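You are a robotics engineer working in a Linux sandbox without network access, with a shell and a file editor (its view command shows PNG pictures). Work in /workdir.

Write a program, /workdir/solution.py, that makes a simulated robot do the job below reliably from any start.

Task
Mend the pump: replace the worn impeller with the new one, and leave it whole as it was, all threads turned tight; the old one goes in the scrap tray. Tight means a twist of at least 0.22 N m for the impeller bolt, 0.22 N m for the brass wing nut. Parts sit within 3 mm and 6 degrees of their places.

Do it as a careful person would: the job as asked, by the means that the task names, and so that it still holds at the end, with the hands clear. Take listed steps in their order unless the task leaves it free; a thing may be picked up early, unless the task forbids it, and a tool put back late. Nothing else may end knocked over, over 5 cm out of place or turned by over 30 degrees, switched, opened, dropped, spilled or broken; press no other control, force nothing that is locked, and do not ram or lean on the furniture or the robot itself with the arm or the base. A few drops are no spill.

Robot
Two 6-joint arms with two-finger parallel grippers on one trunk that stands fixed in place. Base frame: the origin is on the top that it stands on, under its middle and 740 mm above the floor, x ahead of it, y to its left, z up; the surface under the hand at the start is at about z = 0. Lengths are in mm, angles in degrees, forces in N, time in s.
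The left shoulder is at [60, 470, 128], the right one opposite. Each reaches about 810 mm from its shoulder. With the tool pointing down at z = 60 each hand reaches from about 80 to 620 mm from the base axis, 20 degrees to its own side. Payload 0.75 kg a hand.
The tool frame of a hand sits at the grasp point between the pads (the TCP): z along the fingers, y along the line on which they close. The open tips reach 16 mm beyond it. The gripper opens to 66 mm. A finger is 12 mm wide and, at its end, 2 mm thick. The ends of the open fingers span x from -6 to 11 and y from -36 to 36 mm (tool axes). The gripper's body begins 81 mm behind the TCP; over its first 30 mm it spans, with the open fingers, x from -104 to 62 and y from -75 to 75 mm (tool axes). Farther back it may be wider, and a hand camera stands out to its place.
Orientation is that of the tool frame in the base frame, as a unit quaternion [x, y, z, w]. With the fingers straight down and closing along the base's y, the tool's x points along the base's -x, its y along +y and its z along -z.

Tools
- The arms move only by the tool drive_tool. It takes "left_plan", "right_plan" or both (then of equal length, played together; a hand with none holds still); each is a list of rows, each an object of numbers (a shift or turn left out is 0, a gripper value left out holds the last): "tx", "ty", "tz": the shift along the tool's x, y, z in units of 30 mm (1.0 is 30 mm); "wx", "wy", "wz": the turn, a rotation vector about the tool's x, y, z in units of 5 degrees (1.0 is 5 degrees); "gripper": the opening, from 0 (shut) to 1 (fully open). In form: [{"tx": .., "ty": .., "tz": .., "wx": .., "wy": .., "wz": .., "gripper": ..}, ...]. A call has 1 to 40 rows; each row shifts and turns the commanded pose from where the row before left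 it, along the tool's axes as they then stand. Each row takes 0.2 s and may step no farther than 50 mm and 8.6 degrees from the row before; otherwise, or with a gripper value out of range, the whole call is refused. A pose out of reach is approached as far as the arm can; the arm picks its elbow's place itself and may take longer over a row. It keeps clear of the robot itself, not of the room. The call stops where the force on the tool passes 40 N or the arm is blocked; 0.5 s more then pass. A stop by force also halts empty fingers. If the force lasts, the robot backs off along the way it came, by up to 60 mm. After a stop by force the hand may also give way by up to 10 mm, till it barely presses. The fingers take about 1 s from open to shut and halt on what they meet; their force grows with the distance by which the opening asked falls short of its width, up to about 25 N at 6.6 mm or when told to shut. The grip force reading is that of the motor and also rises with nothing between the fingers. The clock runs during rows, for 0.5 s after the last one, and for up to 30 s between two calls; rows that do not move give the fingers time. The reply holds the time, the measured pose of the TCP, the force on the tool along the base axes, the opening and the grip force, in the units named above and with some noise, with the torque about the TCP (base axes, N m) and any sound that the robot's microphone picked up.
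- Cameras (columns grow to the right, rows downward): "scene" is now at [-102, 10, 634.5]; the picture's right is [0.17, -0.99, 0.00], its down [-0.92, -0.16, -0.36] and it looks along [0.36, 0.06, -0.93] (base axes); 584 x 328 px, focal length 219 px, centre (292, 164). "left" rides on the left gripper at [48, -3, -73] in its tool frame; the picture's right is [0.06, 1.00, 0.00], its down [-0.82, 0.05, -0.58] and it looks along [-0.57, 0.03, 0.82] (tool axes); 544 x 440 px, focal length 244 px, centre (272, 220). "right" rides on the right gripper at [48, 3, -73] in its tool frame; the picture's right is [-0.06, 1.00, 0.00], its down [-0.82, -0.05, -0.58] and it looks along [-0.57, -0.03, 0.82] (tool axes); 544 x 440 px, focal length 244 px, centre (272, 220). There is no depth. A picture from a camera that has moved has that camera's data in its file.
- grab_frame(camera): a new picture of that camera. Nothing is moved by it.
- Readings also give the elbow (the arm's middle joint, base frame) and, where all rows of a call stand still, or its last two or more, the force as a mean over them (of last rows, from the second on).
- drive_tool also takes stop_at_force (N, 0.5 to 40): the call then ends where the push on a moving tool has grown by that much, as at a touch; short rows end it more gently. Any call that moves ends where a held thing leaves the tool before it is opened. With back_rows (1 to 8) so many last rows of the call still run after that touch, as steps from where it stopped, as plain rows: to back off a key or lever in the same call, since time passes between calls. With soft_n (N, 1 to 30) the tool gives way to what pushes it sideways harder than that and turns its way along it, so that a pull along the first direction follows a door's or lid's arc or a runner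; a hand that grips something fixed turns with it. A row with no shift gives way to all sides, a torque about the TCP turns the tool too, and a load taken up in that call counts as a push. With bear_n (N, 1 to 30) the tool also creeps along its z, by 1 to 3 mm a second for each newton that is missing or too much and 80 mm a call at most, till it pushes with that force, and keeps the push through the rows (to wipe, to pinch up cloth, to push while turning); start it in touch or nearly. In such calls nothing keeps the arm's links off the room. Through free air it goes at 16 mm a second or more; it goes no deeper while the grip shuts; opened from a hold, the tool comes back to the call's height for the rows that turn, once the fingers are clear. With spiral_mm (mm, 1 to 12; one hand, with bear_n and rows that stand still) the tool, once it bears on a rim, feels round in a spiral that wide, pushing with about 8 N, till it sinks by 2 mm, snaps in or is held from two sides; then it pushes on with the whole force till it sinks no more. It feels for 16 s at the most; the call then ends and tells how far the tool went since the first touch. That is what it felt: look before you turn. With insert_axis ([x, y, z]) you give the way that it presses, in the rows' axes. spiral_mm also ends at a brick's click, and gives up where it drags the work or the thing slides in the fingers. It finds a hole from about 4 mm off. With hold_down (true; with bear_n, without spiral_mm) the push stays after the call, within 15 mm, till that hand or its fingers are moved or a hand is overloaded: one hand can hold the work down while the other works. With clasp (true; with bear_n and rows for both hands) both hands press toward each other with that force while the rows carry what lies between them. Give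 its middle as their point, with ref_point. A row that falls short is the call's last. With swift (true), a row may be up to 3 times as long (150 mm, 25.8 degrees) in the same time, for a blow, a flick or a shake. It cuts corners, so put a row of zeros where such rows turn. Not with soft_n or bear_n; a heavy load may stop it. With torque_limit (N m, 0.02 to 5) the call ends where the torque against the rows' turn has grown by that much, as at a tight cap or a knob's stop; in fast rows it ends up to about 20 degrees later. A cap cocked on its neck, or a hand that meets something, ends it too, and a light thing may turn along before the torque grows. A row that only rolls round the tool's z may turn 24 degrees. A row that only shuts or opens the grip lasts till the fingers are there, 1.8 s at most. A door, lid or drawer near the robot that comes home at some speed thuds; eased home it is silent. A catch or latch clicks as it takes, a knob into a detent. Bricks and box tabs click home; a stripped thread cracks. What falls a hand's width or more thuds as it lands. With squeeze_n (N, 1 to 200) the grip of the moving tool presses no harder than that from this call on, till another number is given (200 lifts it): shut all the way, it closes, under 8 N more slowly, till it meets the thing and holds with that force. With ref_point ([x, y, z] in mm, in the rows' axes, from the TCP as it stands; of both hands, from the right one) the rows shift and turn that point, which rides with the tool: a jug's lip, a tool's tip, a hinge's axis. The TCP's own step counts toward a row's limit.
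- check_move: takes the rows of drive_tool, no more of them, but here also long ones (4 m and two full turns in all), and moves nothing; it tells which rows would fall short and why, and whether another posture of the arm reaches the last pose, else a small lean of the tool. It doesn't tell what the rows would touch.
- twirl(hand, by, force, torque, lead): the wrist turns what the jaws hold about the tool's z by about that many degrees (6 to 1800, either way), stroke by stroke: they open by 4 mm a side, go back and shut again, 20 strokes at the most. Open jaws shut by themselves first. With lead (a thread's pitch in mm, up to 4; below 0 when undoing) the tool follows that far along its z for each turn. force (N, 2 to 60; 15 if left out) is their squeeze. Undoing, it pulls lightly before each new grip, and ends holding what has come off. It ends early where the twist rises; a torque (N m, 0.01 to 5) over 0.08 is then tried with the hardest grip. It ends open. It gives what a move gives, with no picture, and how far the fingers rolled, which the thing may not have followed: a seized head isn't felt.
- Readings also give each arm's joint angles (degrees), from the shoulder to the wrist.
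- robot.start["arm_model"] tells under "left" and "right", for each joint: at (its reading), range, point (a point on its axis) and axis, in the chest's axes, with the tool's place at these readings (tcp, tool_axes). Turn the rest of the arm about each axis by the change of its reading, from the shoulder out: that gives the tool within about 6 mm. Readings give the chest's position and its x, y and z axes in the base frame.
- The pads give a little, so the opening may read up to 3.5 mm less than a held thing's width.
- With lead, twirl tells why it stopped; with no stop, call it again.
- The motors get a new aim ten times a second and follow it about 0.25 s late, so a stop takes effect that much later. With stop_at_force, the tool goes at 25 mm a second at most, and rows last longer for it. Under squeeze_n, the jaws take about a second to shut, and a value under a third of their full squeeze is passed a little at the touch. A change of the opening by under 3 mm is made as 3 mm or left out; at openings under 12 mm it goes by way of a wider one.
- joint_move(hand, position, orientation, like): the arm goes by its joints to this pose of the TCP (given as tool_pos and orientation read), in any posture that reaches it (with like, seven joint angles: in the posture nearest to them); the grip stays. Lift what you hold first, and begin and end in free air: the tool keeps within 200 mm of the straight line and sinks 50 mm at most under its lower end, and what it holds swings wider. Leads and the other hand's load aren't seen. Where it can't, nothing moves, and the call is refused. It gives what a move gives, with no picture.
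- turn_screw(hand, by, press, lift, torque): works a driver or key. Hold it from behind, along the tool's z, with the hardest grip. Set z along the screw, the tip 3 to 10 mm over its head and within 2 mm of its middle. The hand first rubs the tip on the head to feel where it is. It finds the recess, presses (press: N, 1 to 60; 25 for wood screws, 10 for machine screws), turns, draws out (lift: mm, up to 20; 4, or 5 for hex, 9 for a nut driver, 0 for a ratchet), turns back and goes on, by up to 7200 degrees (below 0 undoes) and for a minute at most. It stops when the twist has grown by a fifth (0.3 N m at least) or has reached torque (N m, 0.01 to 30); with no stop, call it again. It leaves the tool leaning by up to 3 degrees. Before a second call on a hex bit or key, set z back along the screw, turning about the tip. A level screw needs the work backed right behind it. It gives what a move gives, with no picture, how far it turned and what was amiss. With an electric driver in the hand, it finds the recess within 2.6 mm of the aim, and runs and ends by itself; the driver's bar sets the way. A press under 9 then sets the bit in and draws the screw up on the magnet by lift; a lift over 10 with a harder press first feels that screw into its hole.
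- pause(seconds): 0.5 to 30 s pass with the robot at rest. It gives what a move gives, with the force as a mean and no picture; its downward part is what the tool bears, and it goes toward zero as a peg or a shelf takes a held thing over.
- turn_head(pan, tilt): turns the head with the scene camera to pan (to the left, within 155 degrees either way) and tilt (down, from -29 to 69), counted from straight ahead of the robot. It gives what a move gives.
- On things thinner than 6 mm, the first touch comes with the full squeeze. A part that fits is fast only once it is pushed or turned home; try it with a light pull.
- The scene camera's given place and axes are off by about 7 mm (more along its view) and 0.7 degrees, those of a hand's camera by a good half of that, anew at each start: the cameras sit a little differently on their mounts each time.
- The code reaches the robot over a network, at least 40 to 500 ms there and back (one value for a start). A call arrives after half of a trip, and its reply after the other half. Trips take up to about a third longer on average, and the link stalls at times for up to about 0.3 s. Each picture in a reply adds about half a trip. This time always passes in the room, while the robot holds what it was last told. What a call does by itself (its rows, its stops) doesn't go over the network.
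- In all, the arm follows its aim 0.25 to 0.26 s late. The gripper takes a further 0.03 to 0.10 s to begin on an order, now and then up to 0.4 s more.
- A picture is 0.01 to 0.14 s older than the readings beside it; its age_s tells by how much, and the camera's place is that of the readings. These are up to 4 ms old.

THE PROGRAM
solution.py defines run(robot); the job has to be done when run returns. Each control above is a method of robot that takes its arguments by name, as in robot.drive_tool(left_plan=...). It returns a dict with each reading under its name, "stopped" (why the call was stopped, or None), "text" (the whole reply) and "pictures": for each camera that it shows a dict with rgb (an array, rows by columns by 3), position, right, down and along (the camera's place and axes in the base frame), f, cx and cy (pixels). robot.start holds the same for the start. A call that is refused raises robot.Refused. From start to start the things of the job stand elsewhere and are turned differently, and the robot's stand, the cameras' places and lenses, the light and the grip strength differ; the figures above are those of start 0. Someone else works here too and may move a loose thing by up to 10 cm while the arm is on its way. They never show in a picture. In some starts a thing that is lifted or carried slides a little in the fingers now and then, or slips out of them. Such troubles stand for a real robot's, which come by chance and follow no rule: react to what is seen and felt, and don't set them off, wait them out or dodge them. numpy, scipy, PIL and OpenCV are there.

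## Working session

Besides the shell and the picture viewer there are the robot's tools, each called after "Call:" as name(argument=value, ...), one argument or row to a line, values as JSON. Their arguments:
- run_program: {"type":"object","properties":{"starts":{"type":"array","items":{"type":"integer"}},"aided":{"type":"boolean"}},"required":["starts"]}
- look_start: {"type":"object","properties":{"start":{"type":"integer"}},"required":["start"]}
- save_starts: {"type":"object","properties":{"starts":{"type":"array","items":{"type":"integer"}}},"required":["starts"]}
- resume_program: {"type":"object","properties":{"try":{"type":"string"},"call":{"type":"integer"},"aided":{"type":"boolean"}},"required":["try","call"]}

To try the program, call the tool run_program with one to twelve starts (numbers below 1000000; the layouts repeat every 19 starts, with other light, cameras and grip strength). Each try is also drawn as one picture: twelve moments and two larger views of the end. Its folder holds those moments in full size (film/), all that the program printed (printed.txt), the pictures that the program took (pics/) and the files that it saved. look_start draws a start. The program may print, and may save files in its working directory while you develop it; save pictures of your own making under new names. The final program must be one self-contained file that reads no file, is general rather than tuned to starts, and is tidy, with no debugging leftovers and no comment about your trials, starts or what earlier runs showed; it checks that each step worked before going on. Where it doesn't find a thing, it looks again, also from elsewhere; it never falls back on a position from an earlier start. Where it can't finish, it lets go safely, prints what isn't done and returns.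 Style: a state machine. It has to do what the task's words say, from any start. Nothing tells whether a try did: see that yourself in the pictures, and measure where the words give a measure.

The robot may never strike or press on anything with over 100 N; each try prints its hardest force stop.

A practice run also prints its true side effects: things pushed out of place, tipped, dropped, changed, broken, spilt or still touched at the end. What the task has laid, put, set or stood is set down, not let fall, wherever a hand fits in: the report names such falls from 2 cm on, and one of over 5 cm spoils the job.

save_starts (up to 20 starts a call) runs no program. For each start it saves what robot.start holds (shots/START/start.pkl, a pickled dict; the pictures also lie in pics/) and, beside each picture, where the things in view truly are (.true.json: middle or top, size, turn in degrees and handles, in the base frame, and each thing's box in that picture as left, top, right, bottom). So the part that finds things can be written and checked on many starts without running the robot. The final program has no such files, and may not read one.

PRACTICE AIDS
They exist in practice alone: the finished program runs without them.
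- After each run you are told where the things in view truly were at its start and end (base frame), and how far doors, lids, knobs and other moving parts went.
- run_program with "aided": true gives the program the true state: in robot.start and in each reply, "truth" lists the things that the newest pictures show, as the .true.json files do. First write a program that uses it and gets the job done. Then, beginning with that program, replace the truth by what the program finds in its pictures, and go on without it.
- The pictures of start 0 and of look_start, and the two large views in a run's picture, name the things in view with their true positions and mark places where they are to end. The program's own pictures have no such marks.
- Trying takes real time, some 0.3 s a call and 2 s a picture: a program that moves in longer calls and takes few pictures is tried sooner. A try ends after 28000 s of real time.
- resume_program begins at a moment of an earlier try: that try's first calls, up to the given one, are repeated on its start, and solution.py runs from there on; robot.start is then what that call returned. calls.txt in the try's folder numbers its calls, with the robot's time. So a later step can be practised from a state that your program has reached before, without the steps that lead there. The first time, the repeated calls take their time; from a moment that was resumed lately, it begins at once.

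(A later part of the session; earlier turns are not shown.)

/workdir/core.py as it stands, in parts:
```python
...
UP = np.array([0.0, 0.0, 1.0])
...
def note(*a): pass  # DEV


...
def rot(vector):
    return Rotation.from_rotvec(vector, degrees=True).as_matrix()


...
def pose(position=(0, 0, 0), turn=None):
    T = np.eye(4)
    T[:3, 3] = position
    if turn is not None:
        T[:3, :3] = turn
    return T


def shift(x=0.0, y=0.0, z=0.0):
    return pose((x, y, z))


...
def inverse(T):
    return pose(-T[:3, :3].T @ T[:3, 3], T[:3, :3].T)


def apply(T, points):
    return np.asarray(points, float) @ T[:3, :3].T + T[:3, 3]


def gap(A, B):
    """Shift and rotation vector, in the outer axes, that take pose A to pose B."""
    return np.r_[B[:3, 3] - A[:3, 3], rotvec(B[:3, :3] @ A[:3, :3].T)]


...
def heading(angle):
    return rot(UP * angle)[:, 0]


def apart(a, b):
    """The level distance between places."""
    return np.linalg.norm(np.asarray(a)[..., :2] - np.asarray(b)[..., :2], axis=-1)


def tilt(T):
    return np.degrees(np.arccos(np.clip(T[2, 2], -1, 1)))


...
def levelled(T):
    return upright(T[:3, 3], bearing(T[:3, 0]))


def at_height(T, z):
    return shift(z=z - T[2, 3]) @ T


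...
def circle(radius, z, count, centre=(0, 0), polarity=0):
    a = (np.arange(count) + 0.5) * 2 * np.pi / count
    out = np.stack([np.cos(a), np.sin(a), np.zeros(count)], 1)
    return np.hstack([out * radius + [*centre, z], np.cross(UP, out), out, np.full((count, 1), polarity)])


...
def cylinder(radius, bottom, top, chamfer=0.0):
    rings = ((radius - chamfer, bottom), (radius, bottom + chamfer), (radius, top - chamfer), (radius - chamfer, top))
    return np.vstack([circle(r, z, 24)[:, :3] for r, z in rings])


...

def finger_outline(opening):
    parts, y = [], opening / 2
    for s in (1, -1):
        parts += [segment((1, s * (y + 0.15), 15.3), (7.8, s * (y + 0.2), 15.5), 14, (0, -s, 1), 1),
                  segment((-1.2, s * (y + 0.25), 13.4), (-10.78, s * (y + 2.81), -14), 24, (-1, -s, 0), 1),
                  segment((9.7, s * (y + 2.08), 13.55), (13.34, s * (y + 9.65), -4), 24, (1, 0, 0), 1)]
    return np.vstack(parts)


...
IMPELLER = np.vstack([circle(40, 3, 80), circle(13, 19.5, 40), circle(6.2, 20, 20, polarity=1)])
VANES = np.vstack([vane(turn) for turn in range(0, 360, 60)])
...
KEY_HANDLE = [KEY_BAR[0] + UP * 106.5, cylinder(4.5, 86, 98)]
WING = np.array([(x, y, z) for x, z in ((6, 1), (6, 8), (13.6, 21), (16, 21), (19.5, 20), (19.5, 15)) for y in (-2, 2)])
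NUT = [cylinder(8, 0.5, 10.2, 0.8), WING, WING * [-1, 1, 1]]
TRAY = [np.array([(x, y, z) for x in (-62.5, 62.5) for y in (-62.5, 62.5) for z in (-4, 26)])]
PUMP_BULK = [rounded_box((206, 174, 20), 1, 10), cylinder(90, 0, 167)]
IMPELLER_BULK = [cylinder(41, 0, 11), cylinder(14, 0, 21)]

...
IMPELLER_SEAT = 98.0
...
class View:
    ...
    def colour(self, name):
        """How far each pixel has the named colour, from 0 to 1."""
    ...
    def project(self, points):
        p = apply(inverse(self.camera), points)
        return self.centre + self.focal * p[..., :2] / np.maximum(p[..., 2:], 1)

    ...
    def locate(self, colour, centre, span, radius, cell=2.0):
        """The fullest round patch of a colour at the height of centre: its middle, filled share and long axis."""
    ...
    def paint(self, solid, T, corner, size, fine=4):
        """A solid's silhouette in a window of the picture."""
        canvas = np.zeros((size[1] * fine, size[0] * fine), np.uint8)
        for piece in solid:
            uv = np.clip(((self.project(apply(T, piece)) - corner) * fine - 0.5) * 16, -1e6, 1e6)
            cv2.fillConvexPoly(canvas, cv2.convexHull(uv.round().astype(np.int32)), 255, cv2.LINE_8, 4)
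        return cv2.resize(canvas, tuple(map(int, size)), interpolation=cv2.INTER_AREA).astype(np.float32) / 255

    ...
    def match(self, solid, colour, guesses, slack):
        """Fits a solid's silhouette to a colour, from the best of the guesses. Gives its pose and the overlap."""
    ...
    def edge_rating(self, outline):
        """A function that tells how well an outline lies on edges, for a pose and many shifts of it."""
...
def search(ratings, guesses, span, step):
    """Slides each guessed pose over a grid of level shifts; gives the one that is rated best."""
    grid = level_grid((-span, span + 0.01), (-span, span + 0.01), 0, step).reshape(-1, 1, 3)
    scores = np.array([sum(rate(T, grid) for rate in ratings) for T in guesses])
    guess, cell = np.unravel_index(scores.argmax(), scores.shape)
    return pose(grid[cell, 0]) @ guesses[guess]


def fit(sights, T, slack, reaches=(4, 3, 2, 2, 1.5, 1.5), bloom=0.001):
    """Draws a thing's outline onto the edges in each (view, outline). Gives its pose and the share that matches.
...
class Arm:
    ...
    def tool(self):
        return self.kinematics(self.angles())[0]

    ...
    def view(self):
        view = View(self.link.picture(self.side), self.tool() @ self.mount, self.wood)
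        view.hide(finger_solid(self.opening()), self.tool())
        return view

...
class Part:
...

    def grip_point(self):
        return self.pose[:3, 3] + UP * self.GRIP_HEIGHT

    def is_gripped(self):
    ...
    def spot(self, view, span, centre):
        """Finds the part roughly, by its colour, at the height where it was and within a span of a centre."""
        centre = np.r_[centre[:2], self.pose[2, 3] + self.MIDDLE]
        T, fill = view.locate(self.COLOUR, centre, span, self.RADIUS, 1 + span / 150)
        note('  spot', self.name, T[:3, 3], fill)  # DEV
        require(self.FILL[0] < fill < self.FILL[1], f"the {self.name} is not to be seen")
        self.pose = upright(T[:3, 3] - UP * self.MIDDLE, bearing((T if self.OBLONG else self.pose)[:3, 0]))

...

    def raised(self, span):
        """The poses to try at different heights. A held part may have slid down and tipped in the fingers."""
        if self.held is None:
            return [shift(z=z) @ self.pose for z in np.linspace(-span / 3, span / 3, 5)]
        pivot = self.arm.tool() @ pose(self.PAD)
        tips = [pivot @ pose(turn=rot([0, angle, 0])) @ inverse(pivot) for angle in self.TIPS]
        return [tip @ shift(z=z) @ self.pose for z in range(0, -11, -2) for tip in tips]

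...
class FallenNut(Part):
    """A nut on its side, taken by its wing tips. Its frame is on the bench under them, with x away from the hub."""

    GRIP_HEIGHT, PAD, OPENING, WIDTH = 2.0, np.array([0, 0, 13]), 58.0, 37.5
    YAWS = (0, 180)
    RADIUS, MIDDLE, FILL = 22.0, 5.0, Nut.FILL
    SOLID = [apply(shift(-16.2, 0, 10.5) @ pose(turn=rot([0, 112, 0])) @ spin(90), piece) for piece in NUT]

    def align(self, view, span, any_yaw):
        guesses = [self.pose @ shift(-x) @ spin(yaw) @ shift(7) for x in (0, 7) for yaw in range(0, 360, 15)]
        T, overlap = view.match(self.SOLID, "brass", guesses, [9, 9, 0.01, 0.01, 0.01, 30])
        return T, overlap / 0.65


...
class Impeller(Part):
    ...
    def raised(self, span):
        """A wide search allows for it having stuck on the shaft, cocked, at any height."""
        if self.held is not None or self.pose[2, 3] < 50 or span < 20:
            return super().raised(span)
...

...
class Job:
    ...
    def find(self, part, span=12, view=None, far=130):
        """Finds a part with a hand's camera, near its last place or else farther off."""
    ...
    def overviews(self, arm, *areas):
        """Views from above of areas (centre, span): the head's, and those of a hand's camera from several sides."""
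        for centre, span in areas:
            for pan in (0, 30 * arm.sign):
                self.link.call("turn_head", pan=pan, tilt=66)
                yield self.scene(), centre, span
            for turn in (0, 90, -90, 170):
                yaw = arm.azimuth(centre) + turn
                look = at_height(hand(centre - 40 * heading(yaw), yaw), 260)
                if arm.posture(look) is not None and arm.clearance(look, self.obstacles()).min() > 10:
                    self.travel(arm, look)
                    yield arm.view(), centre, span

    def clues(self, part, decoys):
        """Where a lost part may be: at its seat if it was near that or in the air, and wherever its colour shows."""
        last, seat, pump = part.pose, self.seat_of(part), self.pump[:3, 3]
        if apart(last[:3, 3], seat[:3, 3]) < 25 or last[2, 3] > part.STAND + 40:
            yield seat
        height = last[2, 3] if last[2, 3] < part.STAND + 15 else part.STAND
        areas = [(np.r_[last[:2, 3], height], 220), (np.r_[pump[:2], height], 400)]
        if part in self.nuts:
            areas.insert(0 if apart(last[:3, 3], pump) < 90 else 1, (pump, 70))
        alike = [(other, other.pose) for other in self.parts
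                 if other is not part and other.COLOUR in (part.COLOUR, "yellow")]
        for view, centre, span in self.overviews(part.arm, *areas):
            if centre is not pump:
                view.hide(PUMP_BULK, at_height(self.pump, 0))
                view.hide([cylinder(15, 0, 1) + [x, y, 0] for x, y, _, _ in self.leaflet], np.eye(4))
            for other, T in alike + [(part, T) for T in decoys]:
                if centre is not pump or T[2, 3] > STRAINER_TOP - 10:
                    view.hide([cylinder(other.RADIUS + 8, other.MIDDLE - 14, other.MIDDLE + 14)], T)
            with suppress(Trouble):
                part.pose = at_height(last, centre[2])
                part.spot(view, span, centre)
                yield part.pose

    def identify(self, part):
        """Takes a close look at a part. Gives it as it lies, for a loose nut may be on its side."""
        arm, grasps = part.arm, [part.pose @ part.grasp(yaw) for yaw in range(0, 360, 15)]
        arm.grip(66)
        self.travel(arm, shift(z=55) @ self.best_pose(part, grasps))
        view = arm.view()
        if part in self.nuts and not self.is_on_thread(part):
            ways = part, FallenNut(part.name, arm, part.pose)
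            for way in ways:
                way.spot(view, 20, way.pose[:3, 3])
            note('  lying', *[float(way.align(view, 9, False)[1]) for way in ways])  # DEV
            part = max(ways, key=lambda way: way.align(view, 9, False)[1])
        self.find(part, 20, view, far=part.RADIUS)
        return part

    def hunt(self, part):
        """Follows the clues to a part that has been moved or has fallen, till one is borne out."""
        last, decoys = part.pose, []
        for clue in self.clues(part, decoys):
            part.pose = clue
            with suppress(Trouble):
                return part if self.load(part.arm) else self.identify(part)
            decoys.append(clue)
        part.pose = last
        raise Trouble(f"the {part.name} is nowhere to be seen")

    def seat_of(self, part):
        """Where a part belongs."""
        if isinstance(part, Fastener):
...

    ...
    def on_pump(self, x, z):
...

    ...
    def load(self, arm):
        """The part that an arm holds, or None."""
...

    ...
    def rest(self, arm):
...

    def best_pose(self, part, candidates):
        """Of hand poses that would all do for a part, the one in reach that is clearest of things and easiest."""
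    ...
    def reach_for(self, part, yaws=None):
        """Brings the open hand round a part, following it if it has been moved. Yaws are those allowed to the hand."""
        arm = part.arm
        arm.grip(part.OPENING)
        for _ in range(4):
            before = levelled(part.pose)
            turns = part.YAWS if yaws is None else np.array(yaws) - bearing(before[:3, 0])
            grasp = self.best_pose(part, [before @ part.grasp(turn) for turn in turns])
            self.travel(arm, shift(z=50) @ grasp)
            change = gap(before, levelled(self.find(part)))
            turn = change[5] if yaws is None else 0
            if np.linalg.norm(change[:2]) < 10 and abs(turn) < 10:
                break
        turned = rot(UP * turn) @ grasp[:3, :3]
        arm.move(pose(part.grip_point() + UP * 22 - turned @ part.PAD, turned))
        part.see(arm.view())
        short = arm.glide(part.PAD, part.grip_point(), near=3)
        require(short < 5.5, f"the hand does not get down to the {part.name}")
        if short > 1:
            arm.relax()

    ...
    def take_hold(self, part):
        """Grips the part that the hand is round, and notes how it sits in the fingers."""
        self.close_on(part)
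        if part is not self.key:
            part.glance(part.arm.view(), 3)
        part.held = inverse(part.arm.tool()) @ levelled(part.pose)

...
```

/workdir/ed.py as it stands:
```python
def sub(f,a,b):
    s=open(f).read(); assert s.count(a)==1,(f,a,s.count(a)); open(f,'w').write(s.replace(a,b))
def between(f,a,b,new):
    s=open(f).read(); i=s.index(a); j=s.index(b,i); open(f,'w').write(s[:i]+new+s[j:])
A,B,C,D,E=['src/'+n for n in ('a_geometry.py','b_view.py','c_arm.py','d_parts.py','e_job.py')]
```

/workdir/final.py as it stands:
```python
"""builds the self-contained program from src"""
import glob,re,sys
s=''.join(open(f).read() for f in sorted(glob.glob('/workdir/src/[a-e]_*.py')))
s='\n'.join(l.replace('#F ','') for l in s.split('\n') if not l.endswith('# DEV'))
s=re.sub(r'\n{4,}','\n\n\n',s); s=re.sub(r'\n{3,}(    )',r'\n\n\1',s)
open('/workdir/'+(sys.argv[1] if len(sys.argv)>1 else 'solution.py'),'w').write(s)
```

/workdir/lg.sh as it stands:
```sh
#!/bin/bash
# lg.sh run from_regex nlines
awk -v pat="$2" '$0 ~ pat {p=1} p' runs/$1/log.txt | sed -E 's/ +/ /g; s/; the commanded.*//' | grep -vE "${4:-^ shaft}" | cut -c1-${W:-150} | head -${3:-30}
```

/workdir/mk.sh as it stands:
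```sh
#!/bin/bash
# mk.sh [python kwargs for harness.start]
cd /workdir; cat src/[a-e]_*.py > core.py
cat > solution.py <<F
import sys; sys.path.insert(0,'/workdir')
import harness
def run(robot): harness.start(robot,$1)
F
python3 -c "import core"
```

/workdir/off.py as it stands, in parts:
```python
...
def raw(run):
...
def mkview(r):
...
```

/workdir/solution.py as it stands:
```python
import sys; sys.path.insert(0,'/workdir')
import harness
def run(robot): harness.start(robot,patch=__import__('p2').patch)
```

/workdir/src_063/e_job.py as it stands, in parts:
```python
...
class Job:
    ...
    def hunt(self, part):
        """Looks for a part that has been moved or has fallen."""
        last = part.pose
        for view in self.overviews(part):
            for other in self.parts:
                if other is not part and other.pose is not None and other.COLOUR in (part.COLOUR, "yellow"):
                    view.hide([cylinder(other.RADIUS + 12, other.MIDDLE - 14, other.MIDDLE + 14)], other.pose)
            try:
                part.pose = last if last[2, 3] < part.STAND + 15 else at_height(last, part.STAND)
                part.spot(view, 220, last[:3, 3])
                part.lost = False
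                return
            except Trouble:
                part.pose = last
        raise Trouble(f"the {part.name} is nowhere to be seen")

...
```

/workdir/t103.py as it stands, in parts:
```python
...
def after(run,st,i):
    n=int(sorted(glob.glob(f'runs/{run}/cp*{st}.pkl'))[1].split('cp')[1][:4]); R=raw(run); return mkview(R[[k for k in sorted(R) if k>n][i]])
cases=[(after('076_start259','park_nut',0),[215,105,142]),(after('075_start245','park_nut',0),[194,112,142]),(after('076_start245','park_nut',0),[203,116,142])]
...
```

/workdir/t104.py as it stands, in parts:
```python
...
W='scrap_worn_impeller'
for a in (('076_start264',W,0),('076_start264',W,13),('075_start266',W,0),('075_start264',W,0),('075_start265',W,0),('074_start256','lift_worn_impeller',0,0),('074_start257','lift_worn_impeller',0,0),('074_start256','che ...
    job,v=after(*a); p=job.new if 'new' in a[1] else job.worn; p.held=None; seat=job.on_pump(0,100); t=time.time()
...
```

```bash
cd /workdir && for r in 064 065 066 067 072 073 074; do for d in runs/${r}_start*; do [ -f $d/printed.txt ] && grep -hE "^[a-z_]+: |Not done" $d/printed.txt | sed "s|^|${d#runs/} |" | cut -c1-125 | awk '!s[$0]++' | head -4; done; done
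```

```text
064_start201 scrap_worn_impeller: the worn impeller stops 26 mm above its place
064_start203 tighten_bolt: the key sticks in the socket
064_start203 tighten_bolt: a place is out of the right arm's reach
064_start203 tighten_bolt: stopped in row 1 (right hand): the force on the tool passed its limit at 40 N (the readings are fr
064_start203 tighten_bolt: stopped in row 2 (right hand): the force on the tool passed its limit at 40 N (the readings are fr
064_start207 start_nut: the right wing nut is not where it was expected
064_start208 check_new_impeller: the new impeller is not where it was expected
064_start208 check_new_impeller: the new impeller is nowhere to be seen
064_start208 check_new_impeller: a place is out of the right arm's reach
064_start208 Not done: seat the new impeller, tighten the impeller bolt, seat the strainer, tighten the left wing nut, tighte
064_start209 seat_strainer: the strainer does not go down to its place
064_start210 lift_worn_impeller: stopped in row 1 (right hand): the held thing left the tool; the commanded pose is now the m
066_start212 start_nut: the hand does not get down to the right wing nut
066_start219 seat_new_impeller: the new impeller is not where it was expected
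066_start220 turn_bolt: there is no room to look at the key
066_start220 Not done: scrap the worn impeller, seat the new impeller, tighten the impeller bolt, seat the strainer, tighten 
067_start223 start_nut: the left wing nut is not where it was expected
067_start223 start_nut: stopped in row 1 (right hand): the held thing left the tool; the commanded pose is now the measured o
067_start225 seat_new_impeller: the new impeller is not where it was expected
067_start225 start_nut: a place is out of the left arm's reach
067_start226 seat_strainer: the strainer does not go down to its place
067_start228 turn_bolt: the key has missed the socket
067_start230 return_key: the key has come down beside its hole
067_start232 seat_new_impeller: stopped in row 1 (right hand): the held thing left the tool; the commanded pose is now the me
067_start232 start_nut: the right wing nut has missed its thread
067_start232 start_nut: the right wing nut stops 9 mm above its place
067_start232 start_nut: the right wing nut stops 10 mm above its place
072_start234 start_nut: stopped in row 12 (right hand): the held thing left the tool; the commanded pose is now the measured 
072_start235 take_key: the key sticks in its block
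072_start236 seat_new_impeller: the new impeller is not where it was expected
072_start242 turn_bolt: the key has missed the socket
072_start244 screw_bolt: the fingers have missed the impeller bolt
072_start244 screw_bolt: the impeller bolt is not where it was expected
072_start244 start_bolt: the left arm cannot get at the impeller bolt
072_start244 Not done: tighten the impeller bolt, seat the strainer, tighten the left wing nut, tighten the right wing nut
073_start245 scrap_worn_impeller: the worn impeller is not where it was expected
073_start245 Not done: scrap the worn impeller, seat the new impeller, tighten the impeller bolt, seat the strainer, tighten 
073_start246 seat_strainer: the strainer is not where it was expected
073_start247 start_nut: stopped in row 1 (right hand): the force on the tool passed its limit at 40 N (the readings are from 
073_start249 return_key: the key has come down beside its hole
074_start259 park_strainer: stopped in row 5 (left hand): the held thing left the tool; the commanded pose is now the measure
074_start259 park_strainer: the left arm cannot get at the strainer
074_start259 Not done: open the pump, scrap the worn impeller, seat the new impeller, tighten the impeller bolt, seat the str
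```

```bash
cd /workdir && cp -r src src_076 && cat > e28.py <<'EOF'
from ed import *
sub(E,'''        for centre, span in areas:
            for pan in (0, 30 * arm.sign):''','''        for centre, span in areas:
            self.rest(arm)
            for pan in (0, 30 * arm.sign):''')
sub(E,'''        last, seat, pump = part.pose, self.seat_of(part), self.pump[:3, 3]
        if apart(last[:3, 3], seat[:3, 3]) < 25 or last[2, 3] > part.STAND + 40:
            yield seat
''','''        last, seat, pump, decoys = part.pose, self.seat_of(part), self.pump[:3, 3], []
        if apart(last[:3, 3], seat[:3, 3]) < 25 or last[2, 3] > part.STAND + 40:
            yield seat
''')
sub(E,"def clues(self, part, decoys):","def clues(self, part):")
sub(E,'''                part.spot(view, span, centre)
                yield part.pose
''','''                part.spot(view, span, centre)
                decoys.append(part.pose)
                yield part.pose
''')
sub(E,'''        last, decoys = part.pose, []
        for clue in self.clues(part, decoys):
''','''        last = part.pose
        for clue in self.clues(part):
''')
sub(E,'''            decoys.append(clue)
''','')
sub(E,"shift(z=55) @ self.best_pose(part, grasps)","shift(z=65) @ self.best_pose(part, grasps)")
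# fallen nut
sub(A,'''WING = np.array([(x, y, z) for x, z in ((6, 1), (6, 8), (13.6, 21), (16, 21), (19.5, 20), (19.5, 15)) for y in (-2, 2)])
NUT = [cylinder(8, 0.5, 10.2, 0.8), WING, WING * [-1, 1, 1]]
''','''NUT = wing_nut((6, 1), (6, 8), (13.6, 21), (16, 21), (19.5, 20), (19.5, 15))
NUT_FROM_ASIDE = wing_nut((5.6, 4.7), (5.3, 10.7), (10, 20.2), (15, 23.7), (19.2, 21.6), (19.5, 15.5), (15, 6), (10, 2.6))
''')
sub(A,'''def finger_outline(opening):''','''def wing_nut(*corners):
    wing = np.array([(x, y, z) for x, z in corners for y in (-2, 2)])
    return [cylinder(8, 0.5, 10.2, 0.8), wing, wing * [-1, 1, 1]]


def finger_outline(opening):''')
sub(D,"for piece in NUT]","for piece in NUT_FROM_ASIDE]")
sub(D,'''[9, 9, 0.01, 0.01, 0.01, 30])
        return T, overlap / 0.65''','''[9, 9, 0.01, 0.01, 0.01, 30])
        return T, overlap / 0.72''')
# tilted impeller
sub(A,"IMPELLER_BULK = [","IMPELLER_HULL = [np.vstack([circle(r, z, 24)[:, :3] for r, z in ((40, 0), (40, 3), (38, 8), (13, 20))])]\nIMPELLER_BULK = [")
between(D,'''    def raised(self, span):
        """A wide search''','''        if self.held is None:
            T = search([view.edge_rating(VANES)]''','''    def fit_tilted(self, view):
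        """Starts from the silhouette, for an impeller that may stick on the shaft or lean on something."""
        middle = view.locate(self.COLOUR, self.pose[:3, 3] + UP * 16, 45, self.RADIUS)[0][:3, 3]
        leans = [np.zeros(3)] + [20 * heading(yaw) for yaw in range(0, 360, 45)]
        guesses = [pose(middle + UP * z, rot(lean)) for z in (-16, -6, 4) for lean in leans]
        T = view.match(IMPELLER_HULL, self.COLOUR, guesses, [20, 20, 15, 20, 20, 0.1])[0]
        steps = range(-8, 9, 4)
        guesses = [shift(z=z / 2) @ T @ pose(turn=rot([x, y, 0])) for x in steps for y in steps for z in steps]
        return fit([(view, IMPELLER)], search([view.edge_rating(IMPELLER)], guesses, 5, 0.8), [5, 5, 4, 3, 3, 0.1])

    def align(self, view, span, any_yaw):
        T = search([view.edge_rating(IMPELLER)], self.raised(span), span, 0.8)
        T, share = fit([(view, IMPELLER)], T, [5, 5, 4, 3, 3, 0.1] if self.held is not None else [5, 5, 4, 1, 1, 0.1])
        if self.held is None and span >= 20:
            tilted, tilted_share = self.fit_tilted(view)
            note('  tilted', T[:3, 3], float(share), tilted[:3, 3], round(tilt(tilted)), float(tilted_share))  # DEV
            if tilted_share > share + 0.08:
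                T, share = tilted, tilted_share
''')
sub(D,'''    def grip_point(self):
        return self.pose[:3, 3] + UP * self.GRIP_HEIGHT
''','''    def stance(self):
        """Its pose, levelled unless it is plainly tilted."""
        return self.pose if tilt(self.pose) > 15 else levelled(self.pose)

    def grip_point(self):
        return apply(self.stance(), UP * self.GRIP_HEIGHT)
''')
sub(E,'''            before = levelled(part.pose)
''','''            before = part.stance()
''')
sub(E,'''            grasp = self.best_pose(part, [before @ part.grasp(turn) for turn in turns])
''','''            grasps = [before @ part.grasp(turn) for turn in turns]
            grasp = self.best_pose(part, sorted(grasps, key=lambda T: abs(T[2, 1]))[:2] if tilt(before) > 15 else grasps)
''')
sub(E,'''            change = gap(before, levelled(self.find(part)))
''','''            self.find(part)
            change = gap(before, part.stance())
''')
sub(E,"part.held = inverse(part.arm.tool()) @ levelled(part.pose)","part.held = inverse(part.arm.tool()) @ part.stance()")
EOF
python3 e28.py && ./mk.sh "" && cat > t105.py <<'EOF'
from off import *
import core,time,sys
from multiprocessing import Pool
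core.NewImpeller=core.Impeller
def after(run,st,i,j=1):
    cp=sorted(glob.glob(f'runs/{run}/cp*{st}.pkl'))[j]; job=pickle.load(open(cp,'rb'))[0]; R=raw(run); return job,mkview(R[[k for k in sorted(R) if k>job.link.calls][i]])
W='scrap_worn_impeller'
cases=[('076_start264',W,0),('076_start264',W,13),('075_start266',W,0),('075_start265',W,0),('076_start265',W,0),('076_start266',W,0),('064_start208','check_new_impeller',0,0)]
cases+=[(d[5:],'check_new_impeller',0,0) for d in sorted(glob.glob('runs/07[34]_start*'))]
def f(a):
    out=[]
    core.note=lambda *b:out.append(b[1:]) if b[0]=='  tilted' else None
    try: job,v=after(*a)
    except Exception as e: return f'{a[0]} none'
    p=job.new if 'new' in a[1] else job.worn; p.held=None; p.pose=shift(z=2)@job.on_pump(0,98); t=time.time()
    T,s=p.align(v,20,False); o=out[0]
    return f'{a[0][2:]} {o[0]} {o[1]:.2f} | {o[2]-o[0]} {o[3]} {o[4]:.2f} => {s:.1f}'.replace('start','')
print('\n'.join(Pool(8).map(f,cases)))
EOF
export OMP_NUM_THREADS=1; python3 t105.py | sed -E 's/ +/ /g'
```

```text
6_264 [199.2 58. 98.7] 0.30 | [-15.2 -2.6 17.3] 27 0.71 => 1.8
6_264 [191.3 69.8 92.6] 0.31 | [ -2. -19.1 25. ] 25 0.57 => 1.4
5_266 [141.1 104.6 104.5] 0.26 | [ -6.4 -49. 24. ] 53 0.46 => 1.1
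5_265 [196. 49.7 107.8] 0.21 | [ 13.5 28.4 -71.2] 42 0.21 => 0.0
6_265 [191. 49.5 107.1] 0.26 | [ 22. 31.7 -78.8] 39 0.19 => 0.0
6_266 [132.2 101.5 107.6] 0.19 | [ 19.7 31.9 -71.6] 38 0.19 => 0.0
064_start208 none
3_244 [193.5 -1.2 98.2] 0.74 | [-0. 0.2 -0.3] 1 0.78 => 1.9
073_start245 none
3_246 [199.1 45.9 99.1] 0.74 | [-0.5 5.9 -7.1] 3 0.43 => 1.8
3_247 [138.6 95.9 99.6] 0.65 | [-0. 0. -0.1] 1 0.66 => 1.6
3_248 [134.6 97.7 98.5] 0.77 | [-0. 0. -0.] 1 0.78 => 1.9
3_249 [188.8 46.4 98.7] 0.74 | [ 1.8 1.2 -10.2] 11 0.35 => 1.8
3_250 [189.3 45.1 98.4] 0.75 | [-0. 0.1 -0.2] 1 0.74 => 1.9
3_251 [194.7 49.1 98.8] 0.72 | [-0.1 0.2 -0.4] 1 0.76 => 1.8
3_252 [198.4 48.8 98.3] 0.76 | [ 1.9 1. -9.6] 11 0.30 => 1.9
3_253 [199.1 46.9 99.2] 0.80 | [-0. -0.1 0.1] 1 0.77 => 2.0
3_254 [185.8 48.1 99.8] 0.73 | [ 2.4 -3.1 -8.7] 47 0.27 => 1.8
3_255 [136.5 99.1 100.4] 0.70 | [-0. 0. -0.] 1 0.69 => 1.7
4_245 [187.6 49.8 99.5] 0.71 | [-0. 0. -0.2] 1 0.65 => 1.8
4_256 [191.3 50.2 99.4] 0.75 | [ 0. 0.2 -0.2] 1 0.75 => 1.9
4_257 [194.1 46.2 98. ] 0.76 | [-0.6 -1.5 -6.7] 52 0.30 => 1.9
4_258 [194. 46.6 99.1] 0.76 | [-0. 0. -0.1] 1 0.74 => 1.9
074_start259 none
4_260 [198.6 97.4 99.9] 0.65 | [-0. 0.1 -0.5] 2 0.66 => 1.6
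4_261 [192.5 49.7 99.6] 0.70 | [-0. 0. -0.1] 1 0.70 => 1.7
4_262 [191.8 0.6 98.9] 0.74 | [ 0. -0. 0.] 1 0.77 => 1.8
4_263 [192. -0.5 100.1] 0.64 | [ 0.1 0.1 -0.4] 2 0.64 => 1.6
4_264 [186.3 49. 98.8] 0.72 | [ 0. 0.1 -0.1] 1 0.73 => 1.8
4_265 [196.6 45.8 98.2] 0.78 | [-0. 0. -0.] 1 0.80 => 1.9
4_266 [136.6 97.4 99.6] 0.61 | [-0.3 0.6 -1.2] 2 0.67 => 1.5
```

```bash
cd /workdir && export OMP_NUM_THREADS=1; cat > t106.py <<'EOF'
from off import *
import core
core.note=lambda *a:None; core.NewImpeller=core.Impeller
def after(run,st,i,j=1):
    cp=sorted(glob.glob(f'runs/{run}/cp*{st}.pkl'))[j]; job=pickle.load(open(cp,'rb'))[0]; R=raw(run); return job,mkview(R[[k for k in sorted(R) if k>job.link.calls][i]])
ims=[]
for r in ('073_start246','073_start249','073_start254','074_start257'):
    job,v=after(r,'check_new_impeller',0,0); p=job.new; p.held=None; p.pose=shift(z=2)@job.on_pump(0,98); p.fit_tilted(v)
    c=v.project(p.pose[None,:3,3])[0].astype(int); w=np.s_[max(c[1]-110,0):max(c[1]-110,0)+220,c[0]-110:c[0]+110]
    m=(v.colour('brass')*255).astype(np.uint8); S,T=v.matched; d=v.paint(S,T,np.zeros(2),m.shape[::-1],1)
    ims.append(np.vstack([v.rgb[w],np.dstack([m,(d*120).astype(np.uint8),(255*(1-v.clear)).astype(np.uint8)])[w]]))
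cv2.imwrite('v/a.png',np.hstack(ims)[...,::-1])
EOF
python3 t106.py; grep -l 208 t*.py; ls runs/064_start208 runs/064_start208/pics | tail -5
```

```text
t105.py
t93.py
t94.py
962_scene.png
964_left.json
964_left.png
987_left.json
987_left.png
```

View /workdir/v/a.png

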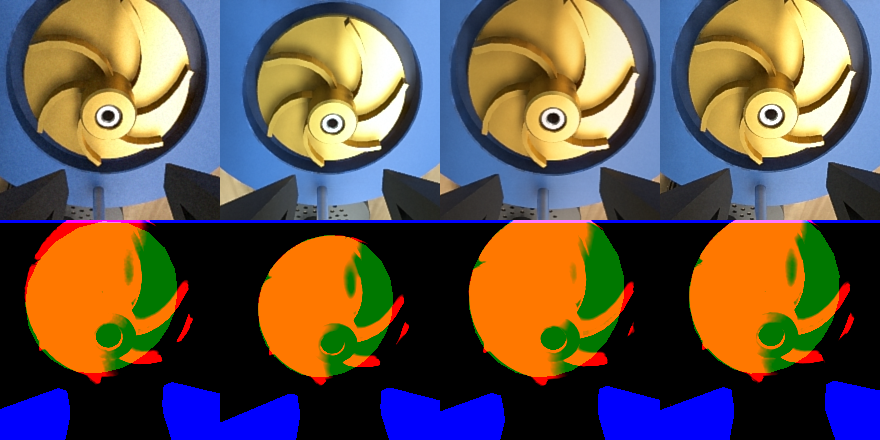

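```bash
cd /workdir && export OMP_NUM_THREADS=1; cat > e29.py <<'EOF'
from ed import *
sub(D,'''    def fit_tilted(self, view):
        """Starts from the silhouette, for an impeller that may stick on the shaft or lean on something."""
''','''    def raised(self, span):
        """A wide search allows for it having stuck on the shaft, cocked, at any height."""
        if self.held is not None or self.pose[2, 3] < 50 or span < 20:
            return super().raised(span)
        level = [at_height(levelled(self.pose), IMPELLER_SEAT + z) for z in range(-4, 23, 2)]
        return level + [T @ pose(turn=rot(7 * heading(yaw))) for T in level[7:] for yaw in range(0, 360, 45)]

    def fit_tilted(self, view):
        """Starts from the silhouette, for an impeller that lies across the shaft's end or leans on something."""
''')
EOF
python3 e29.py && ./mk.sh "" && sed -i 's/^cases+=.*/cases+=[(d[5:],"check_new_impeller",0,0) for d in sorted(glob.glob("runs\/074_start26[0-2]"))]/' t105.py && python3 t105.py | sed -E 's/ +/ /g'; cat t94.py | head -30
```

```text
6_264 [179.1 40.2 120. ] 0.34 | [ 5. 15.3 -4. ] 27 0.71 => 1.8
6_264 [183.9 35.7 117.3] 0.37 | [ 5.4 15.1 0.3] 25 0.57 => 1.4
5_266 [135.1 91.6 114.8] 0.36 | [ -0.4 -36.1 13.7] 53 0.46 => 1.1
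5_265 [192.2 36.8 120.1] 0.54 | [ 17.3 41.4 -83.5] 42 0.21 => 0.0
6_265 [190.8 36.2 120.5] 0.53 | [ 22.1 45. -92.2] 39 0.19 => 0.0
6_266 [130.9 88. 119.9] 0.52 | [ 21.1 45.4 -83.9] 38 0.19 => 0.0
064_start208 none
4_260 [198.6 97.4 99.9] 0.65 | [-0. 0.1 -0.5] 2 0.66 => 1.6
4_261 [192.5 49.7 99.6] 0.70 | [-0. 0. -0.1] 1 0.70 => 1.7
4_262 [191.8 0.6 98.8] 0.74 | [ 0. -0. 0.] 1 0.77 => 1.9
from off import *
import json, core
from PIL import Image
from vis0 import show
L,R=arms(13)
HO=np.vstack([circle(82,0,120),circle(46,0,80)])
ims=[]
for n in ('930','937'):
  j=json.load(open(f'runs/064_start208/pics/{n}_right.json')); j['rgb']=np.array(Image.open(f'runs/064_start208/pics/{n}_right.png').convert('RGB'))
  v=View(j,camera_pose(j)); core.note=print
  gs=[pose((190,50,108+z),rot([a,b,0])) for z in range(-12,13,3) for a in (-4,0,4) for b in (-4,0,4)]
  T=search([v.edge_rating(HO)],gs,20,1.5)
  for _ in range(3): T,s=fit([(v,HO)],T,[9,9,9,5,5,.1])
  print('housing',gap(shift(190,50,108),T),s)
  v.camera=shift(190,50,108)@inverse(T)@v.camera
  gs=[pose((190,50,98+z),rot([a,b,0])) for z in range(0,22,2) for a in (-8,-4,0,4,8) for b in (-8,-4,0,4,8)]
  T=search([v.edge_rating(IMPELLER)],gs,6,1)
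  for _ in range(2): T,s=fit([(v,IMPELLER)],T,[5,5,5,5,5,.1])
  print('imp',gap(shift(190,50,98),T),s)
  im=j['rgb'].copy()
  for u in v.trace(IMPELLER,T)[1]: cv2.circle(im,(int(u[0]),int(u[1])),1,(0,255,0),-1)
  ims.append(im)
  for dx in ((0,0),(-2,-3),(3,2)):
    p=NewImpeller('n',R,pose((190+dx[0],50+dx[1],100)))
    try: p.see(v,12)
    except Trouble as e: print(e)
show(ims,2)
```

```bash
cd /workdir && ./mk.sh "patch=__import__('p2').patch" && python3 final.py fin.py
```

```text
(no output)
```

Call:
run_program(
  starts=[245,256,259,260,261,262,264,266],
)

```text
start 245: the program ran to its end; ended at 457 s after 272 calls; force stops 0; side effects: none; picture: runs/077_start245/film.png
truly, at the start (base frame, mm): new impeller middle [113.0, -120.0, 10.0], turned 138.0 degrees; pump strainer middle [190.0, 50.0, 134.0], turned -90.0 degrees; brass wing nut middle [190.0, 112.0, 154.0], turned -90.0 degrees; brass wing nut middle [190.0, -12.0, 154.0], turned -90.0 degrees; worn impeller middle [190.0, 50.0, 108.0], turned -90.0 degrees; scrap tray top [171.0, -314.0, 4.0], turned 58.0 degrees; yellow hex key middle [259.0, -186.0, 62.0], turned 0.0 degrees; scrap tray middle [171.0, -314.0, 15.0], turned -122.0 degrees; leaflet middle [483.0, 306.0, 133.0], turned -86.0 degrees
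truly, at the end (base frame, mm): new impeller middle [113.0, -120.0, 10.0], turned 138.0 degrees; pump strainer middle [190.0, 50.0, 134.0], turned -90.0 degrees; brass wing nut middle [222.0, 70.0, 149.0], turned -165.0 degrees; brass wing nut middle [190.0, -12.0, 154.0], turned -90.0 degrees; worn impeller middle [190.0, 50.0, 108.0], turned -90.0 degrees; scrap tray top [171.0, -314.0, 4.0], turned 58.0 degrees; yellow hex key middle [259.0, -186.0, 62.0], turned 0.0 degrees; scrap tray middle [171.0, -314.0, 15.0], turned -122.0 degrees; leaflet middle [483.0, 306.0, 133.0], turned -86.0 degrees
park_nut: rehearsed drop
park_nut: the hand does not get down to the left wing nut
park_nut: the hand does not get down to the left wing nut
park_nut: the hand does not get down to the left wing nut
park_nut: the hand does not get down to the left wing nut
park_nut: the hand does not get down to the left wing nut
park_nut: the hand does not get down to the left wing nut
Not done: open the pump, scrap the worn impeller, seat the new impeller, tighten the impeller bolt, seat the strainer, tighten the left wing nut, tighten the right wing nut

start 256: the program ran to its end; ended at 427 s after 256 calls; force stops 0; side effects: none; picture: runs/077_start256/film.png
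truly, at the start (base frame, mm): new impeller middle [122.0, -126.0, 10.0], turned 54.0 degrees; pump strainer middle [190.0, 50.0, 134.0], turned -90.0 degrees; brass wing nut middle [190.0, 112.0, 154.0], turned -90.0 degrees; brass wing nut middle [190.0, -12.0, 154.0], turned -90.0 degrees; worn impeller middle [190.0, 50.0, 108.0], turned -90.0 degrees; scrap tray top [214.0, -297.0, 4.0], turned 88.0 degrees; yellow hex key middle [259.0, -186.0, 62.0], turned 0.0 degrees; leaflet middle [459.0, 231.0, 133.0], turned -97.0 degrees; scrap tray middle [214.0, -297.0, 15.0], turned -92.0 degrees
truly, at the end (base frame, mm): new impeller middle [122.0, -126.0, 10.0], turned 54.0 degrees; pump strainer middle [190.0, 50.0, 134.0], turned -90.0 degrees; brass wing nut middle [223.0, 169.0, 7.0], turned 53.0 degrees; brass wing nut middle [190.0, -12.0, 154.0], turned -90.0 degrees; worn impeller middle [190.0, 50.0, 108.0], turned -90.0 degrees; scrap tray top [214.0, -297.0, 4.0], turned 88.0 degrees; yellow hex key middle [259.0, -186.0, 62.0], turned 0.0 degrees; scrap tray middle [214.0, -297.0, 15.0], turned -92.0 degrees; leaflet middle [459.0, 231.0, 133.0], turned -97.0 degrees
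park_nut: rehearsed drop
park_nut: the left arm cannot get at the left wing nut
park_nut: the left arm cannot get at the left wing nut
park_nut: the left arm cannot get at the left wing nut
park_nut: the left arm cannot get at the left wing nut
park_nut: the left arm cannot get at the left wing nut
park_nut: the left arm cannot get at the left wing nut
Not done: open the pump, scrap the worn impeller, seat the new impeller, tighten the impeller bolt, seat the strainer, tighten the left wing nut, tighten the right wing nut

start 259: the program ran to its end; ended at 592 s after 342 calls; force stops 0; side effects: none; picture: runs/077_start259/film.png
truly, at the start (base frame, mm): new impeller middle [66.0, -118.0, 10.0], turned -51.0 degrees; pump strainer middle [190.0, 50.0, 134.0], turned -90.0 degrees; brass wing nut middle [190.0, 112.0, 154.0], turned -90.0 degrees; brass wing nut middle [190.0, -12.0, 154.0], turned -90.0 degrees; worn impeller middle [190.0, 50.0, 108.0], turned -90.0 degrees; scrap tray top [108.0, -264.0, 4.0], turned 78.0 degrees; yellow hex key middle [259.0, -186.0, 62.0], turned 0.0 degrees; leaflet middle [440.0, 198.0, 133.0], turned -87.0 degrees; scrap tray middle [108.0, -264.0, 15.0], turned -102.0 degrees
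truly, at the end (base frame, mm): new impeller middle [66.0, -118.0, 10.0], turned -51.0 degrees; pump strainer middle [190.0, 50.0, 134.0], turned -90.0 degrees; brass wing nut middle [52.0, 238.0, 12.0], turned -90.0 degrees; brass wing nut middle [190.0, -12.0, 154.0], turned -90.0 degrees; worn impeller middle [190.0, 50.0, 108.0], turned -90.0 degrees; scrap tray top [108.0, -264.0, 4.0], turned 78.0 degrees; yellow hex key middle [259.0, -186.0, 62.0], turned 0.0 degrees; scrap tray middle [108.0, -264.0, 15.0], turned -102.0 degrees; leaflet middle [440.0, 198.0, 133.0], turned -87.0 degrees
park_nut: rehearsed drop

start 260: the program ran to its end; ended at 415 s after 292 calls; force stops 0; side effects: none; picture: runs/077_start260/film.png
truly, at the start (base frame, mm): new impeller middle [125.0, -81.0, 10.0], turned 170.0 degrees; pump strainer middle [190.0, 100.0, 134.0], turned -90.0 degrees; brass wing nut middle [190.0, 162.0, 154.0], turned -90.0 degrees; brass wing nut middle [190.0, 38.0, 154.0], turned -90.0 degrees; worn impeller middle [190.0, 100.0, 108.0], turned -90.0 degrees; scrap tray top [158.0, -238.0, 4.0], turned 73.0 degrees; yellow hex key middle [259.0, -136.0, 62.0], turned 0.0 degrees; leaflet middle [493.0, 228.0, 133.0], turned -88.0 degrees; scrap tray middle [158.0, -238.0, 15.0], turned -107.0 degrees
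truly, at the end (base frame, mm): new impeller middle [125.0, -81.0, 10.0], turned 170.0 degrees; pump strainer middle [190.0, 100.0, 134.0], turned -90.0 degrees; brass wing nut middle [32.0, 257.0, 12.0], turned -91.0 degrees; brass wing nut middle [190.0, 38.0, 154.0], turned -90.0 degrees; worn impeller middle [190.0, 100.0, 108.0], turned -90.0 degrees; scrap tray top [158.0, -238.0, 4.0], turned 73.0 degrees; yellow hex key middle [259.0, -136.0, 62.0], turned 0.0 degrees; scrap tray middle [158.0, -238.0, 15.0], turned -107.0 degrees; leaflet middle [493.0, 228.0, 133.0], turned -88.0 degrees
park_nut: rehearsed drop

start 261: the program ran to its end; ended at 337 s after 199 calls; force stops 0; side effects: none; picture: runs/077_start261/film.png
truly, at the start (base frame, mm): new impeller middle [122.0, -127.0, 10.0], turned -100.0 degrees; pump strainer middle [190.0, 50.0, 134.0], turned -90.0 degrees; brass wing nut middle [190.0, 112.0, 154.0], turned -90.0 degrees; brass wing nut middle [190.0, -12.0, 154.0], turned -90.0 degrees; worn impeller middle [190.0, 50.0, 108.0], turned -90.0 degrees; scrap tray top [63.0, -282.0, 4.0], turned 75.0 degrees; yellow hex key middle [259.0, -186.0, 62.0], turned 0.0 degrees; leaflet middle [446.0, 204.0, 133.0], turned -88.0 degrees; scrap tray middle [63.0, -282.0, 15.0], turned -105.0 degrees
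truly, at the end (base frame, mm): new impeller middle [122.0, -127.0, 10.0], turned -100.0 degrees; pump strainer middle [190.0, 50.0, 134.0], turned -90.0 degrees; brass wing nut middle [57.0, 240.0, 12.0], turned 89.0 degrees; brass wing nut middle [190.0, -12.0, 154.0], turned -90.0 degrees; worn impeller middle [190.0, 50.0, 108.0], turned -90.0 degrees; scrap tray top [63.0, -282.0, 4.0], turned 75.0 degrees; yellow hex key middle [259.0, -186.0, 62.0], turned 0.0 degrees; scrap tray middle [63.0, -282.0, 15.0], turned -105.0 degrees; leaflet middle [446.0, 204.0, 133.0], turned -88.0 degrees
park_nut: rehearsed drop

start 262: the program ran to its end; ended at 476 s after 231 calls; force stops 0; side effects: none; picture: runs/077_start262/film.png
truly, at the start (base frame, mm): new impeller middle [48.0, -120.0, 10.0], turned -85.0 degrees; pump strainer middle [190.0, 0.0, 134.0], turned -90.0 degrees; brass wing nut middle [190.0, 62.0, 154.0], turned -90.0 degrees; brass wing nut middle [190.0, -62.0, 154.0], turned -90.0 degrees; worn impeller middle [190.0, 0.0, 108.0], turned -90.0 degrees; scrap tray top [44.0, -265.0, 4.0], turned 95.0 degrees; yellow hex key middle [259.0, -236.0, 62.0], turned 0.0 degrees; scrap tray middle [44.0, -265.0, 15.0], turned -85.0 degrees
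truly, at the end (base frame, mm): new impeller middle [48.0, -120.0, 10.0], turned -85.0 degrees; pump strainer middle [190.0, 0.0, 134.0], turned -90.0 degrees; brass wing nut middle [359.0, 130.0, 7.0], turned 39.0 degrees; brass wing nut middle [190.0, -62.0, 154.0], turned -90.0 degrees; worn impeller middle [190.0, 0.0, 108.0], turned -90.0 degrees; scrap tray top [44.0, -265.0, 4.0], turned 95.0 degrees; yellow hex key middle [259.0, -236.0, 62.0], turned 0.0 degrees; scrap tray middle [44.0, -265.0, 15.0], turned -85.0 degrees
park_nut: rehearsed drop
park_nut: the left arm cannot get at the left wing nut
park_nut: the left arm cannot get at the left wing nut
park_nut: the left arm cannot get at the left wing nut
park_nut: the left arm cannot get at the left wing nut
park_nut: the left arm cannot get at the left wing nut
park_nut: the left arm cannot get at the left wing nut
Not done: open the pump, scrap the worn impeller, seat the new impeller, tighten the impeller bolt, seat the strainer, tighten the left wing nut, tighten the right wing nut

start 264: the program ran to its end; ended at 1212 s after 804 calls; force stops 0; side effects: none; picture: runs/077_start264/film.png
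truly, at the start (base frame, mm): new impeller middle [113.0, -120.0, 10.0], turned 138.0 degrees; pump strainer middle [190.0, 50.0, 134.0], turned -90.0 degrees; brass wing nut middle [190.0, 112.0, 154.0], turned -90.0 degrees; brass wing nut middle [190.0, -12.0, 154.0], turned -90.0 degrees; worn impeller middle [190.0, 50.0, 108.0], turned -90.0 degrees; scrap tray top [171.0, -314.0, 4.0], turned 58.0 degrees; yellow hex key middle [259.0, -186.0, 62.0], turned 0.0 degrees; leaflet middle [483.0, 306.0, 133.0], turned -86.0 degrees; scrap tray middle [171.0, -314.0, 15.0], turned -122.0 degrees
truly, at the end (base frame, mm): new impeller middle [113.0, -120.0, 10.0], turned 138.0 degrees; pump strainer middle [217.0, 271.0, 26.0], turned -90.0 degrees; impeller bolt middle [16.0, 143.0, 11.0], turned 125.0 degrees; brass wing nut middle [47.0, 234.0, 12.0], turned 60.0 degrees; brass wing nut middle [38.0, -233.0, 12.0], turned 74.0 degrees; worn impeller middle [191.0, 38.0, 123.0], turned -82.0 degrees; scrap tray top [171.0, -314.0, 4.0], turned 58.0 degrees; yellow hex key middle [261.0, -185.0, 62.0], turned 0.0 degrees; scrap tray middle [171.0, -314.0, 15.0], turned -122.0 degrees; leaflet middle [483.0, 306.0, 133.0], turned -86.0 degrees
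scrap_worn_impeller: rehearsed drop
scrap_worn_impeller: the worn impeller is not where it was expected
scrap_worn_impeller: the worn impeller is not where it was expected
scrap_worn_impeller: the worn impeller is not where it was expected
scrap_worn_impeller: the worn impeller is not where it was expected
scrap_worn_impeller: the worn impeller is not where it was expected
scrap_worn_impeller: the worn impeller is not where it was expected
Not done: scrap the worn impeller, seat the new impeller, tighten the impeller bolt, seat the strainer, tighten the left wing nut, tighten the right wing nut

start 266: the program ran to its end; ended at 955 s after 749 calls; force stops 0; side effects: pump bolt is still touched; picture: runs/077_start266/film.png
truly, at the start (base frame, mm): new impeller middle [126.0, -70.0, 10.0], turned 87.0 degrees; pump strainer middle [140.0, 100.0, 134.0], turned -90.0 degrees; brass wing nut middle [140.0, 162.0, 154.0], turned -90.0 degrees; brass wing nut middle [140.0, 38.0, 154.0], turned -90.0 degrees; worn impeller middle [140.0, 100.0, 108.0], turned -90.0 degrees; scrap tray top [17.0, -212.0, 4.0], turned 100.0 degrees; leaflet middle [456.0, 378.0, 133.0], turned -90.0 degrees; yellow hex key middle [209.0, -136.0, 62.0], turned 0.0 degrees
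truly, at the end (base frame, mm): new impeller middle [125.0, -71.0, 10.0], turned 86.0 degrees; pump strainer middle [258.0, 346.0, 26.0], turned -90.0 degrees; impeller bolt middle [239.0, 454.0, 310.0], turned -103.0 degrees; brass wing nut middle [-3.0, 261.0, 12.0], turned 45.0 degrees; brass wing nut middle [365.0, -306.0, 12.0], turned -3.0 degrees; worn impeller middle [19.0, -207.0, 14.0], turned -23.0 degrees; scrap tray top [17.0, -212.0, 4.0], turned 100.0 degrees; leaflet middle [456.0, 378.0, 133.0], turned -90.0 degrees; yellow hex key middle [211.0, -138.0, 62.0], turned 1.0 degrees; scrap tray middle [17.0, -212.0, 15.0], turned -80.0 degrees
scrap_worn_impeller: rehearsed drop
```

```bash
cd /workdir; ./lg.sh 077_start245 "rehearsed" 22; echo; ./lg.sh 077_start262 "rehearsed" 22; echo;  ./lg.sh 077_start256 "rehearsed" 16; echo; ./lg.sh 077_start264 "rehearsed" 24
```

```text
TROUBLE Trouble('rehearsed drop')
== park_nut call 123 t 218.9
 best -0.24 -75
 see left wing nut [186.8 109.99 150.02] 103 0.0 d [ 0.58 -2.79 -0.1 ] 0.0
 see left wing nut [186.8 109.99 150.02] 103 0.0 d [ 0.58 -2.79 -0.1 ] 0.0
 spot left wing nut [219.12 72.52 154.08] 0.25
 best -0.2 -72
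 spot left wing nut [217.06 72.98 154.08] 0.35
 spot left wing nut [217.55 70.71 147.08] 0.39
 lying 1.05 1.24
 see left wing nut [219.26 64.63 142.08] -75 0.0 d [ 1.7 -6.08 -0. ] 1.24
 best -1.7 -166
 best -0.33 -75
 see left wing nut [219.42 64.71 142.08] -75 0.0 d [0.16 0.07 0. ] 1.24
 see left wing nut [219.81 63.97 142.08] -75 0.0 d [ 0.39 -0.74 0. ] 1.23
 glide 5 9.7 15.6 [[-0.1, -0.7, -0.8, -0.8, -0.9], [-0.3, -0.1, -0.1, -0.1, -0.1], [23.5, 21.5, 21.5, 21.6, 21.6]]
TROUBLE Trouble('the hand does not get down to the left wing nut')
== park_nut call 147 t 256.1
 best -0.24 -75
 see left wing nut [187.29 109.88 150.01] 106 0.0 d [ 1.07 -2.9 -0.11] 0.0
 see left wing nut [187.29 109.88 150.01] 106 0.0 d [ 1.07 -2.9 -0.11] 0.0
 spot left wing nut [219.18 72.53 154.08] 0.25

TROUBLE Trouble('rehearsed drop')
== park_nut call 128 t 232.9
 best -0.19 -76
 see left wing nut [192.76 61.37 150. ] 113 0.0 d [ 0.94 -2.48 -0.13] 0.0
 see left wing nut [192.76 61.37 150. ] 113 0.0 d [ 0.94 -2.48 -0.13] 0.0
 spot left wing nut [280.33 9.71 154.13] 0.01
 spot left wing nut [276.96 17.29 154.13] 0.0
 spot left wing nut [104.54 -8.29 154.13] 0.11
 spot left wing nut [255.43 55.57 154.13] 0.1
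 spot left wing nut [139.5 -59.44 154.13] 0.12
 spot left wing nut [360.72 126.1 12. ] 0.26
 best -55.98 173
 spot left wing nut [363.24 128.41 12. ] 0.39
 spot left wing nut [360.46 128.65 5. ] 0.42
 lying 0.86 1.25
 see left wing nut [356.93 133.9 0. ] 128 0.0 d [-3.54 5.26 0. ] 1.25
 best -1.96 -111
TROUBLE Trouble('the left arm cannot get at the left wing nut')
== park_nut call 156 t 300.5
 spot left wing nut [360.49 125.4 12. ] 0.28
 best -56.5 173
 spot left wing nut [362.99 128.63 12. ] 0.38

TROUBLE Trouble('rehearsed drop')
== park_nut call 136 t 219.5
 best -0.26 -75
 see left wing nut [191.01 110.6 150. ] 104 0.0 d [ 0.56 -2.64 -0.13] 0.0
 see left wing nut [191.01 110.6 150. ] 104 0.0 d [ 0.56 -2.64 -0.13] 0.0
 spot left wing nut [153.47 132.22 154.17] 0.11
 spot left wing nut [189.98 50.91 154.17] 0.0
 spot left wing nut [140.76 -16.31 154.17] 0.33
 best -2.9 -23
 spot left wing nut [111.29 -50.62 154.17] 0.3
 spot left wing nut [111.64 -51.58 147.17] 0.27
 lying 0.89 0.88
 see left wing nut [107.69 -54.61 142.23] -174 0.1 d [-3.6 -3.99 0.07] 0.89
 see left wing nut [107.69 -54.61 142.23] -174 0.1 d [-3.6 -3.99 0.07] 0.89
 spot left wing nut [189.98 50.91 154.17] 0.0
 spot left wing nut [249.47 125.38 154.17] 0.11

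TROUBLE Trouble('rehearsed drop')
== scrap_worn_impeller call 696 t 937.8
 best -9.49 60
 tilted [184.22 42.46 114.13] 0.37 [179.32 43.83 115.86] 39 0.39
 tint 0.63
 see worn impeller [184.22 42.46 114.13] 90 7.2 d [-0.3 -7.04 14.13] 0.93
 spot worn impeller [189.25 61.09 106. ] 0.72
 tilted [180.63 49.53 119.01] 0.21 [179.33 43.82 115.91] 39 0.41
 tint 0.65
 see worn impeller [179.33 43.82 115.91] -4 38.7 d [ -9.93 -17.26 15.91] 1.02
 best -59.59 -168
 tint 0.56
 see worn impeller [191.2 45.58 110.04] 25 38.5 d [11.87 1.76 -5.87] 0.84
 spot worn impeller [183.54 49.8 121.91] 0.49
TROUBLE Trouble('the worn impeller is not where it was expected')
== scrap_worn_impeller call 708 t 980.5
 best -9.49 60
 tilted [179.1 48.14 120.5 ] 0.29 [179.62 44.54 113.12] 38 0.47
 tint 0.64
 see worn impeller [179.62 44.54 113.12] -4 37.7 d [-4.9 -4.97 13.12] 1.18
 best -58.28 -169
 tint 0.57
 see worn impeller [191.72 45.67 106.9 ] -33 38.0 d [12.09 1.13 -6.23] 0.9
 spot worn impeller [183.47 50.57 119.12] 0.5
```

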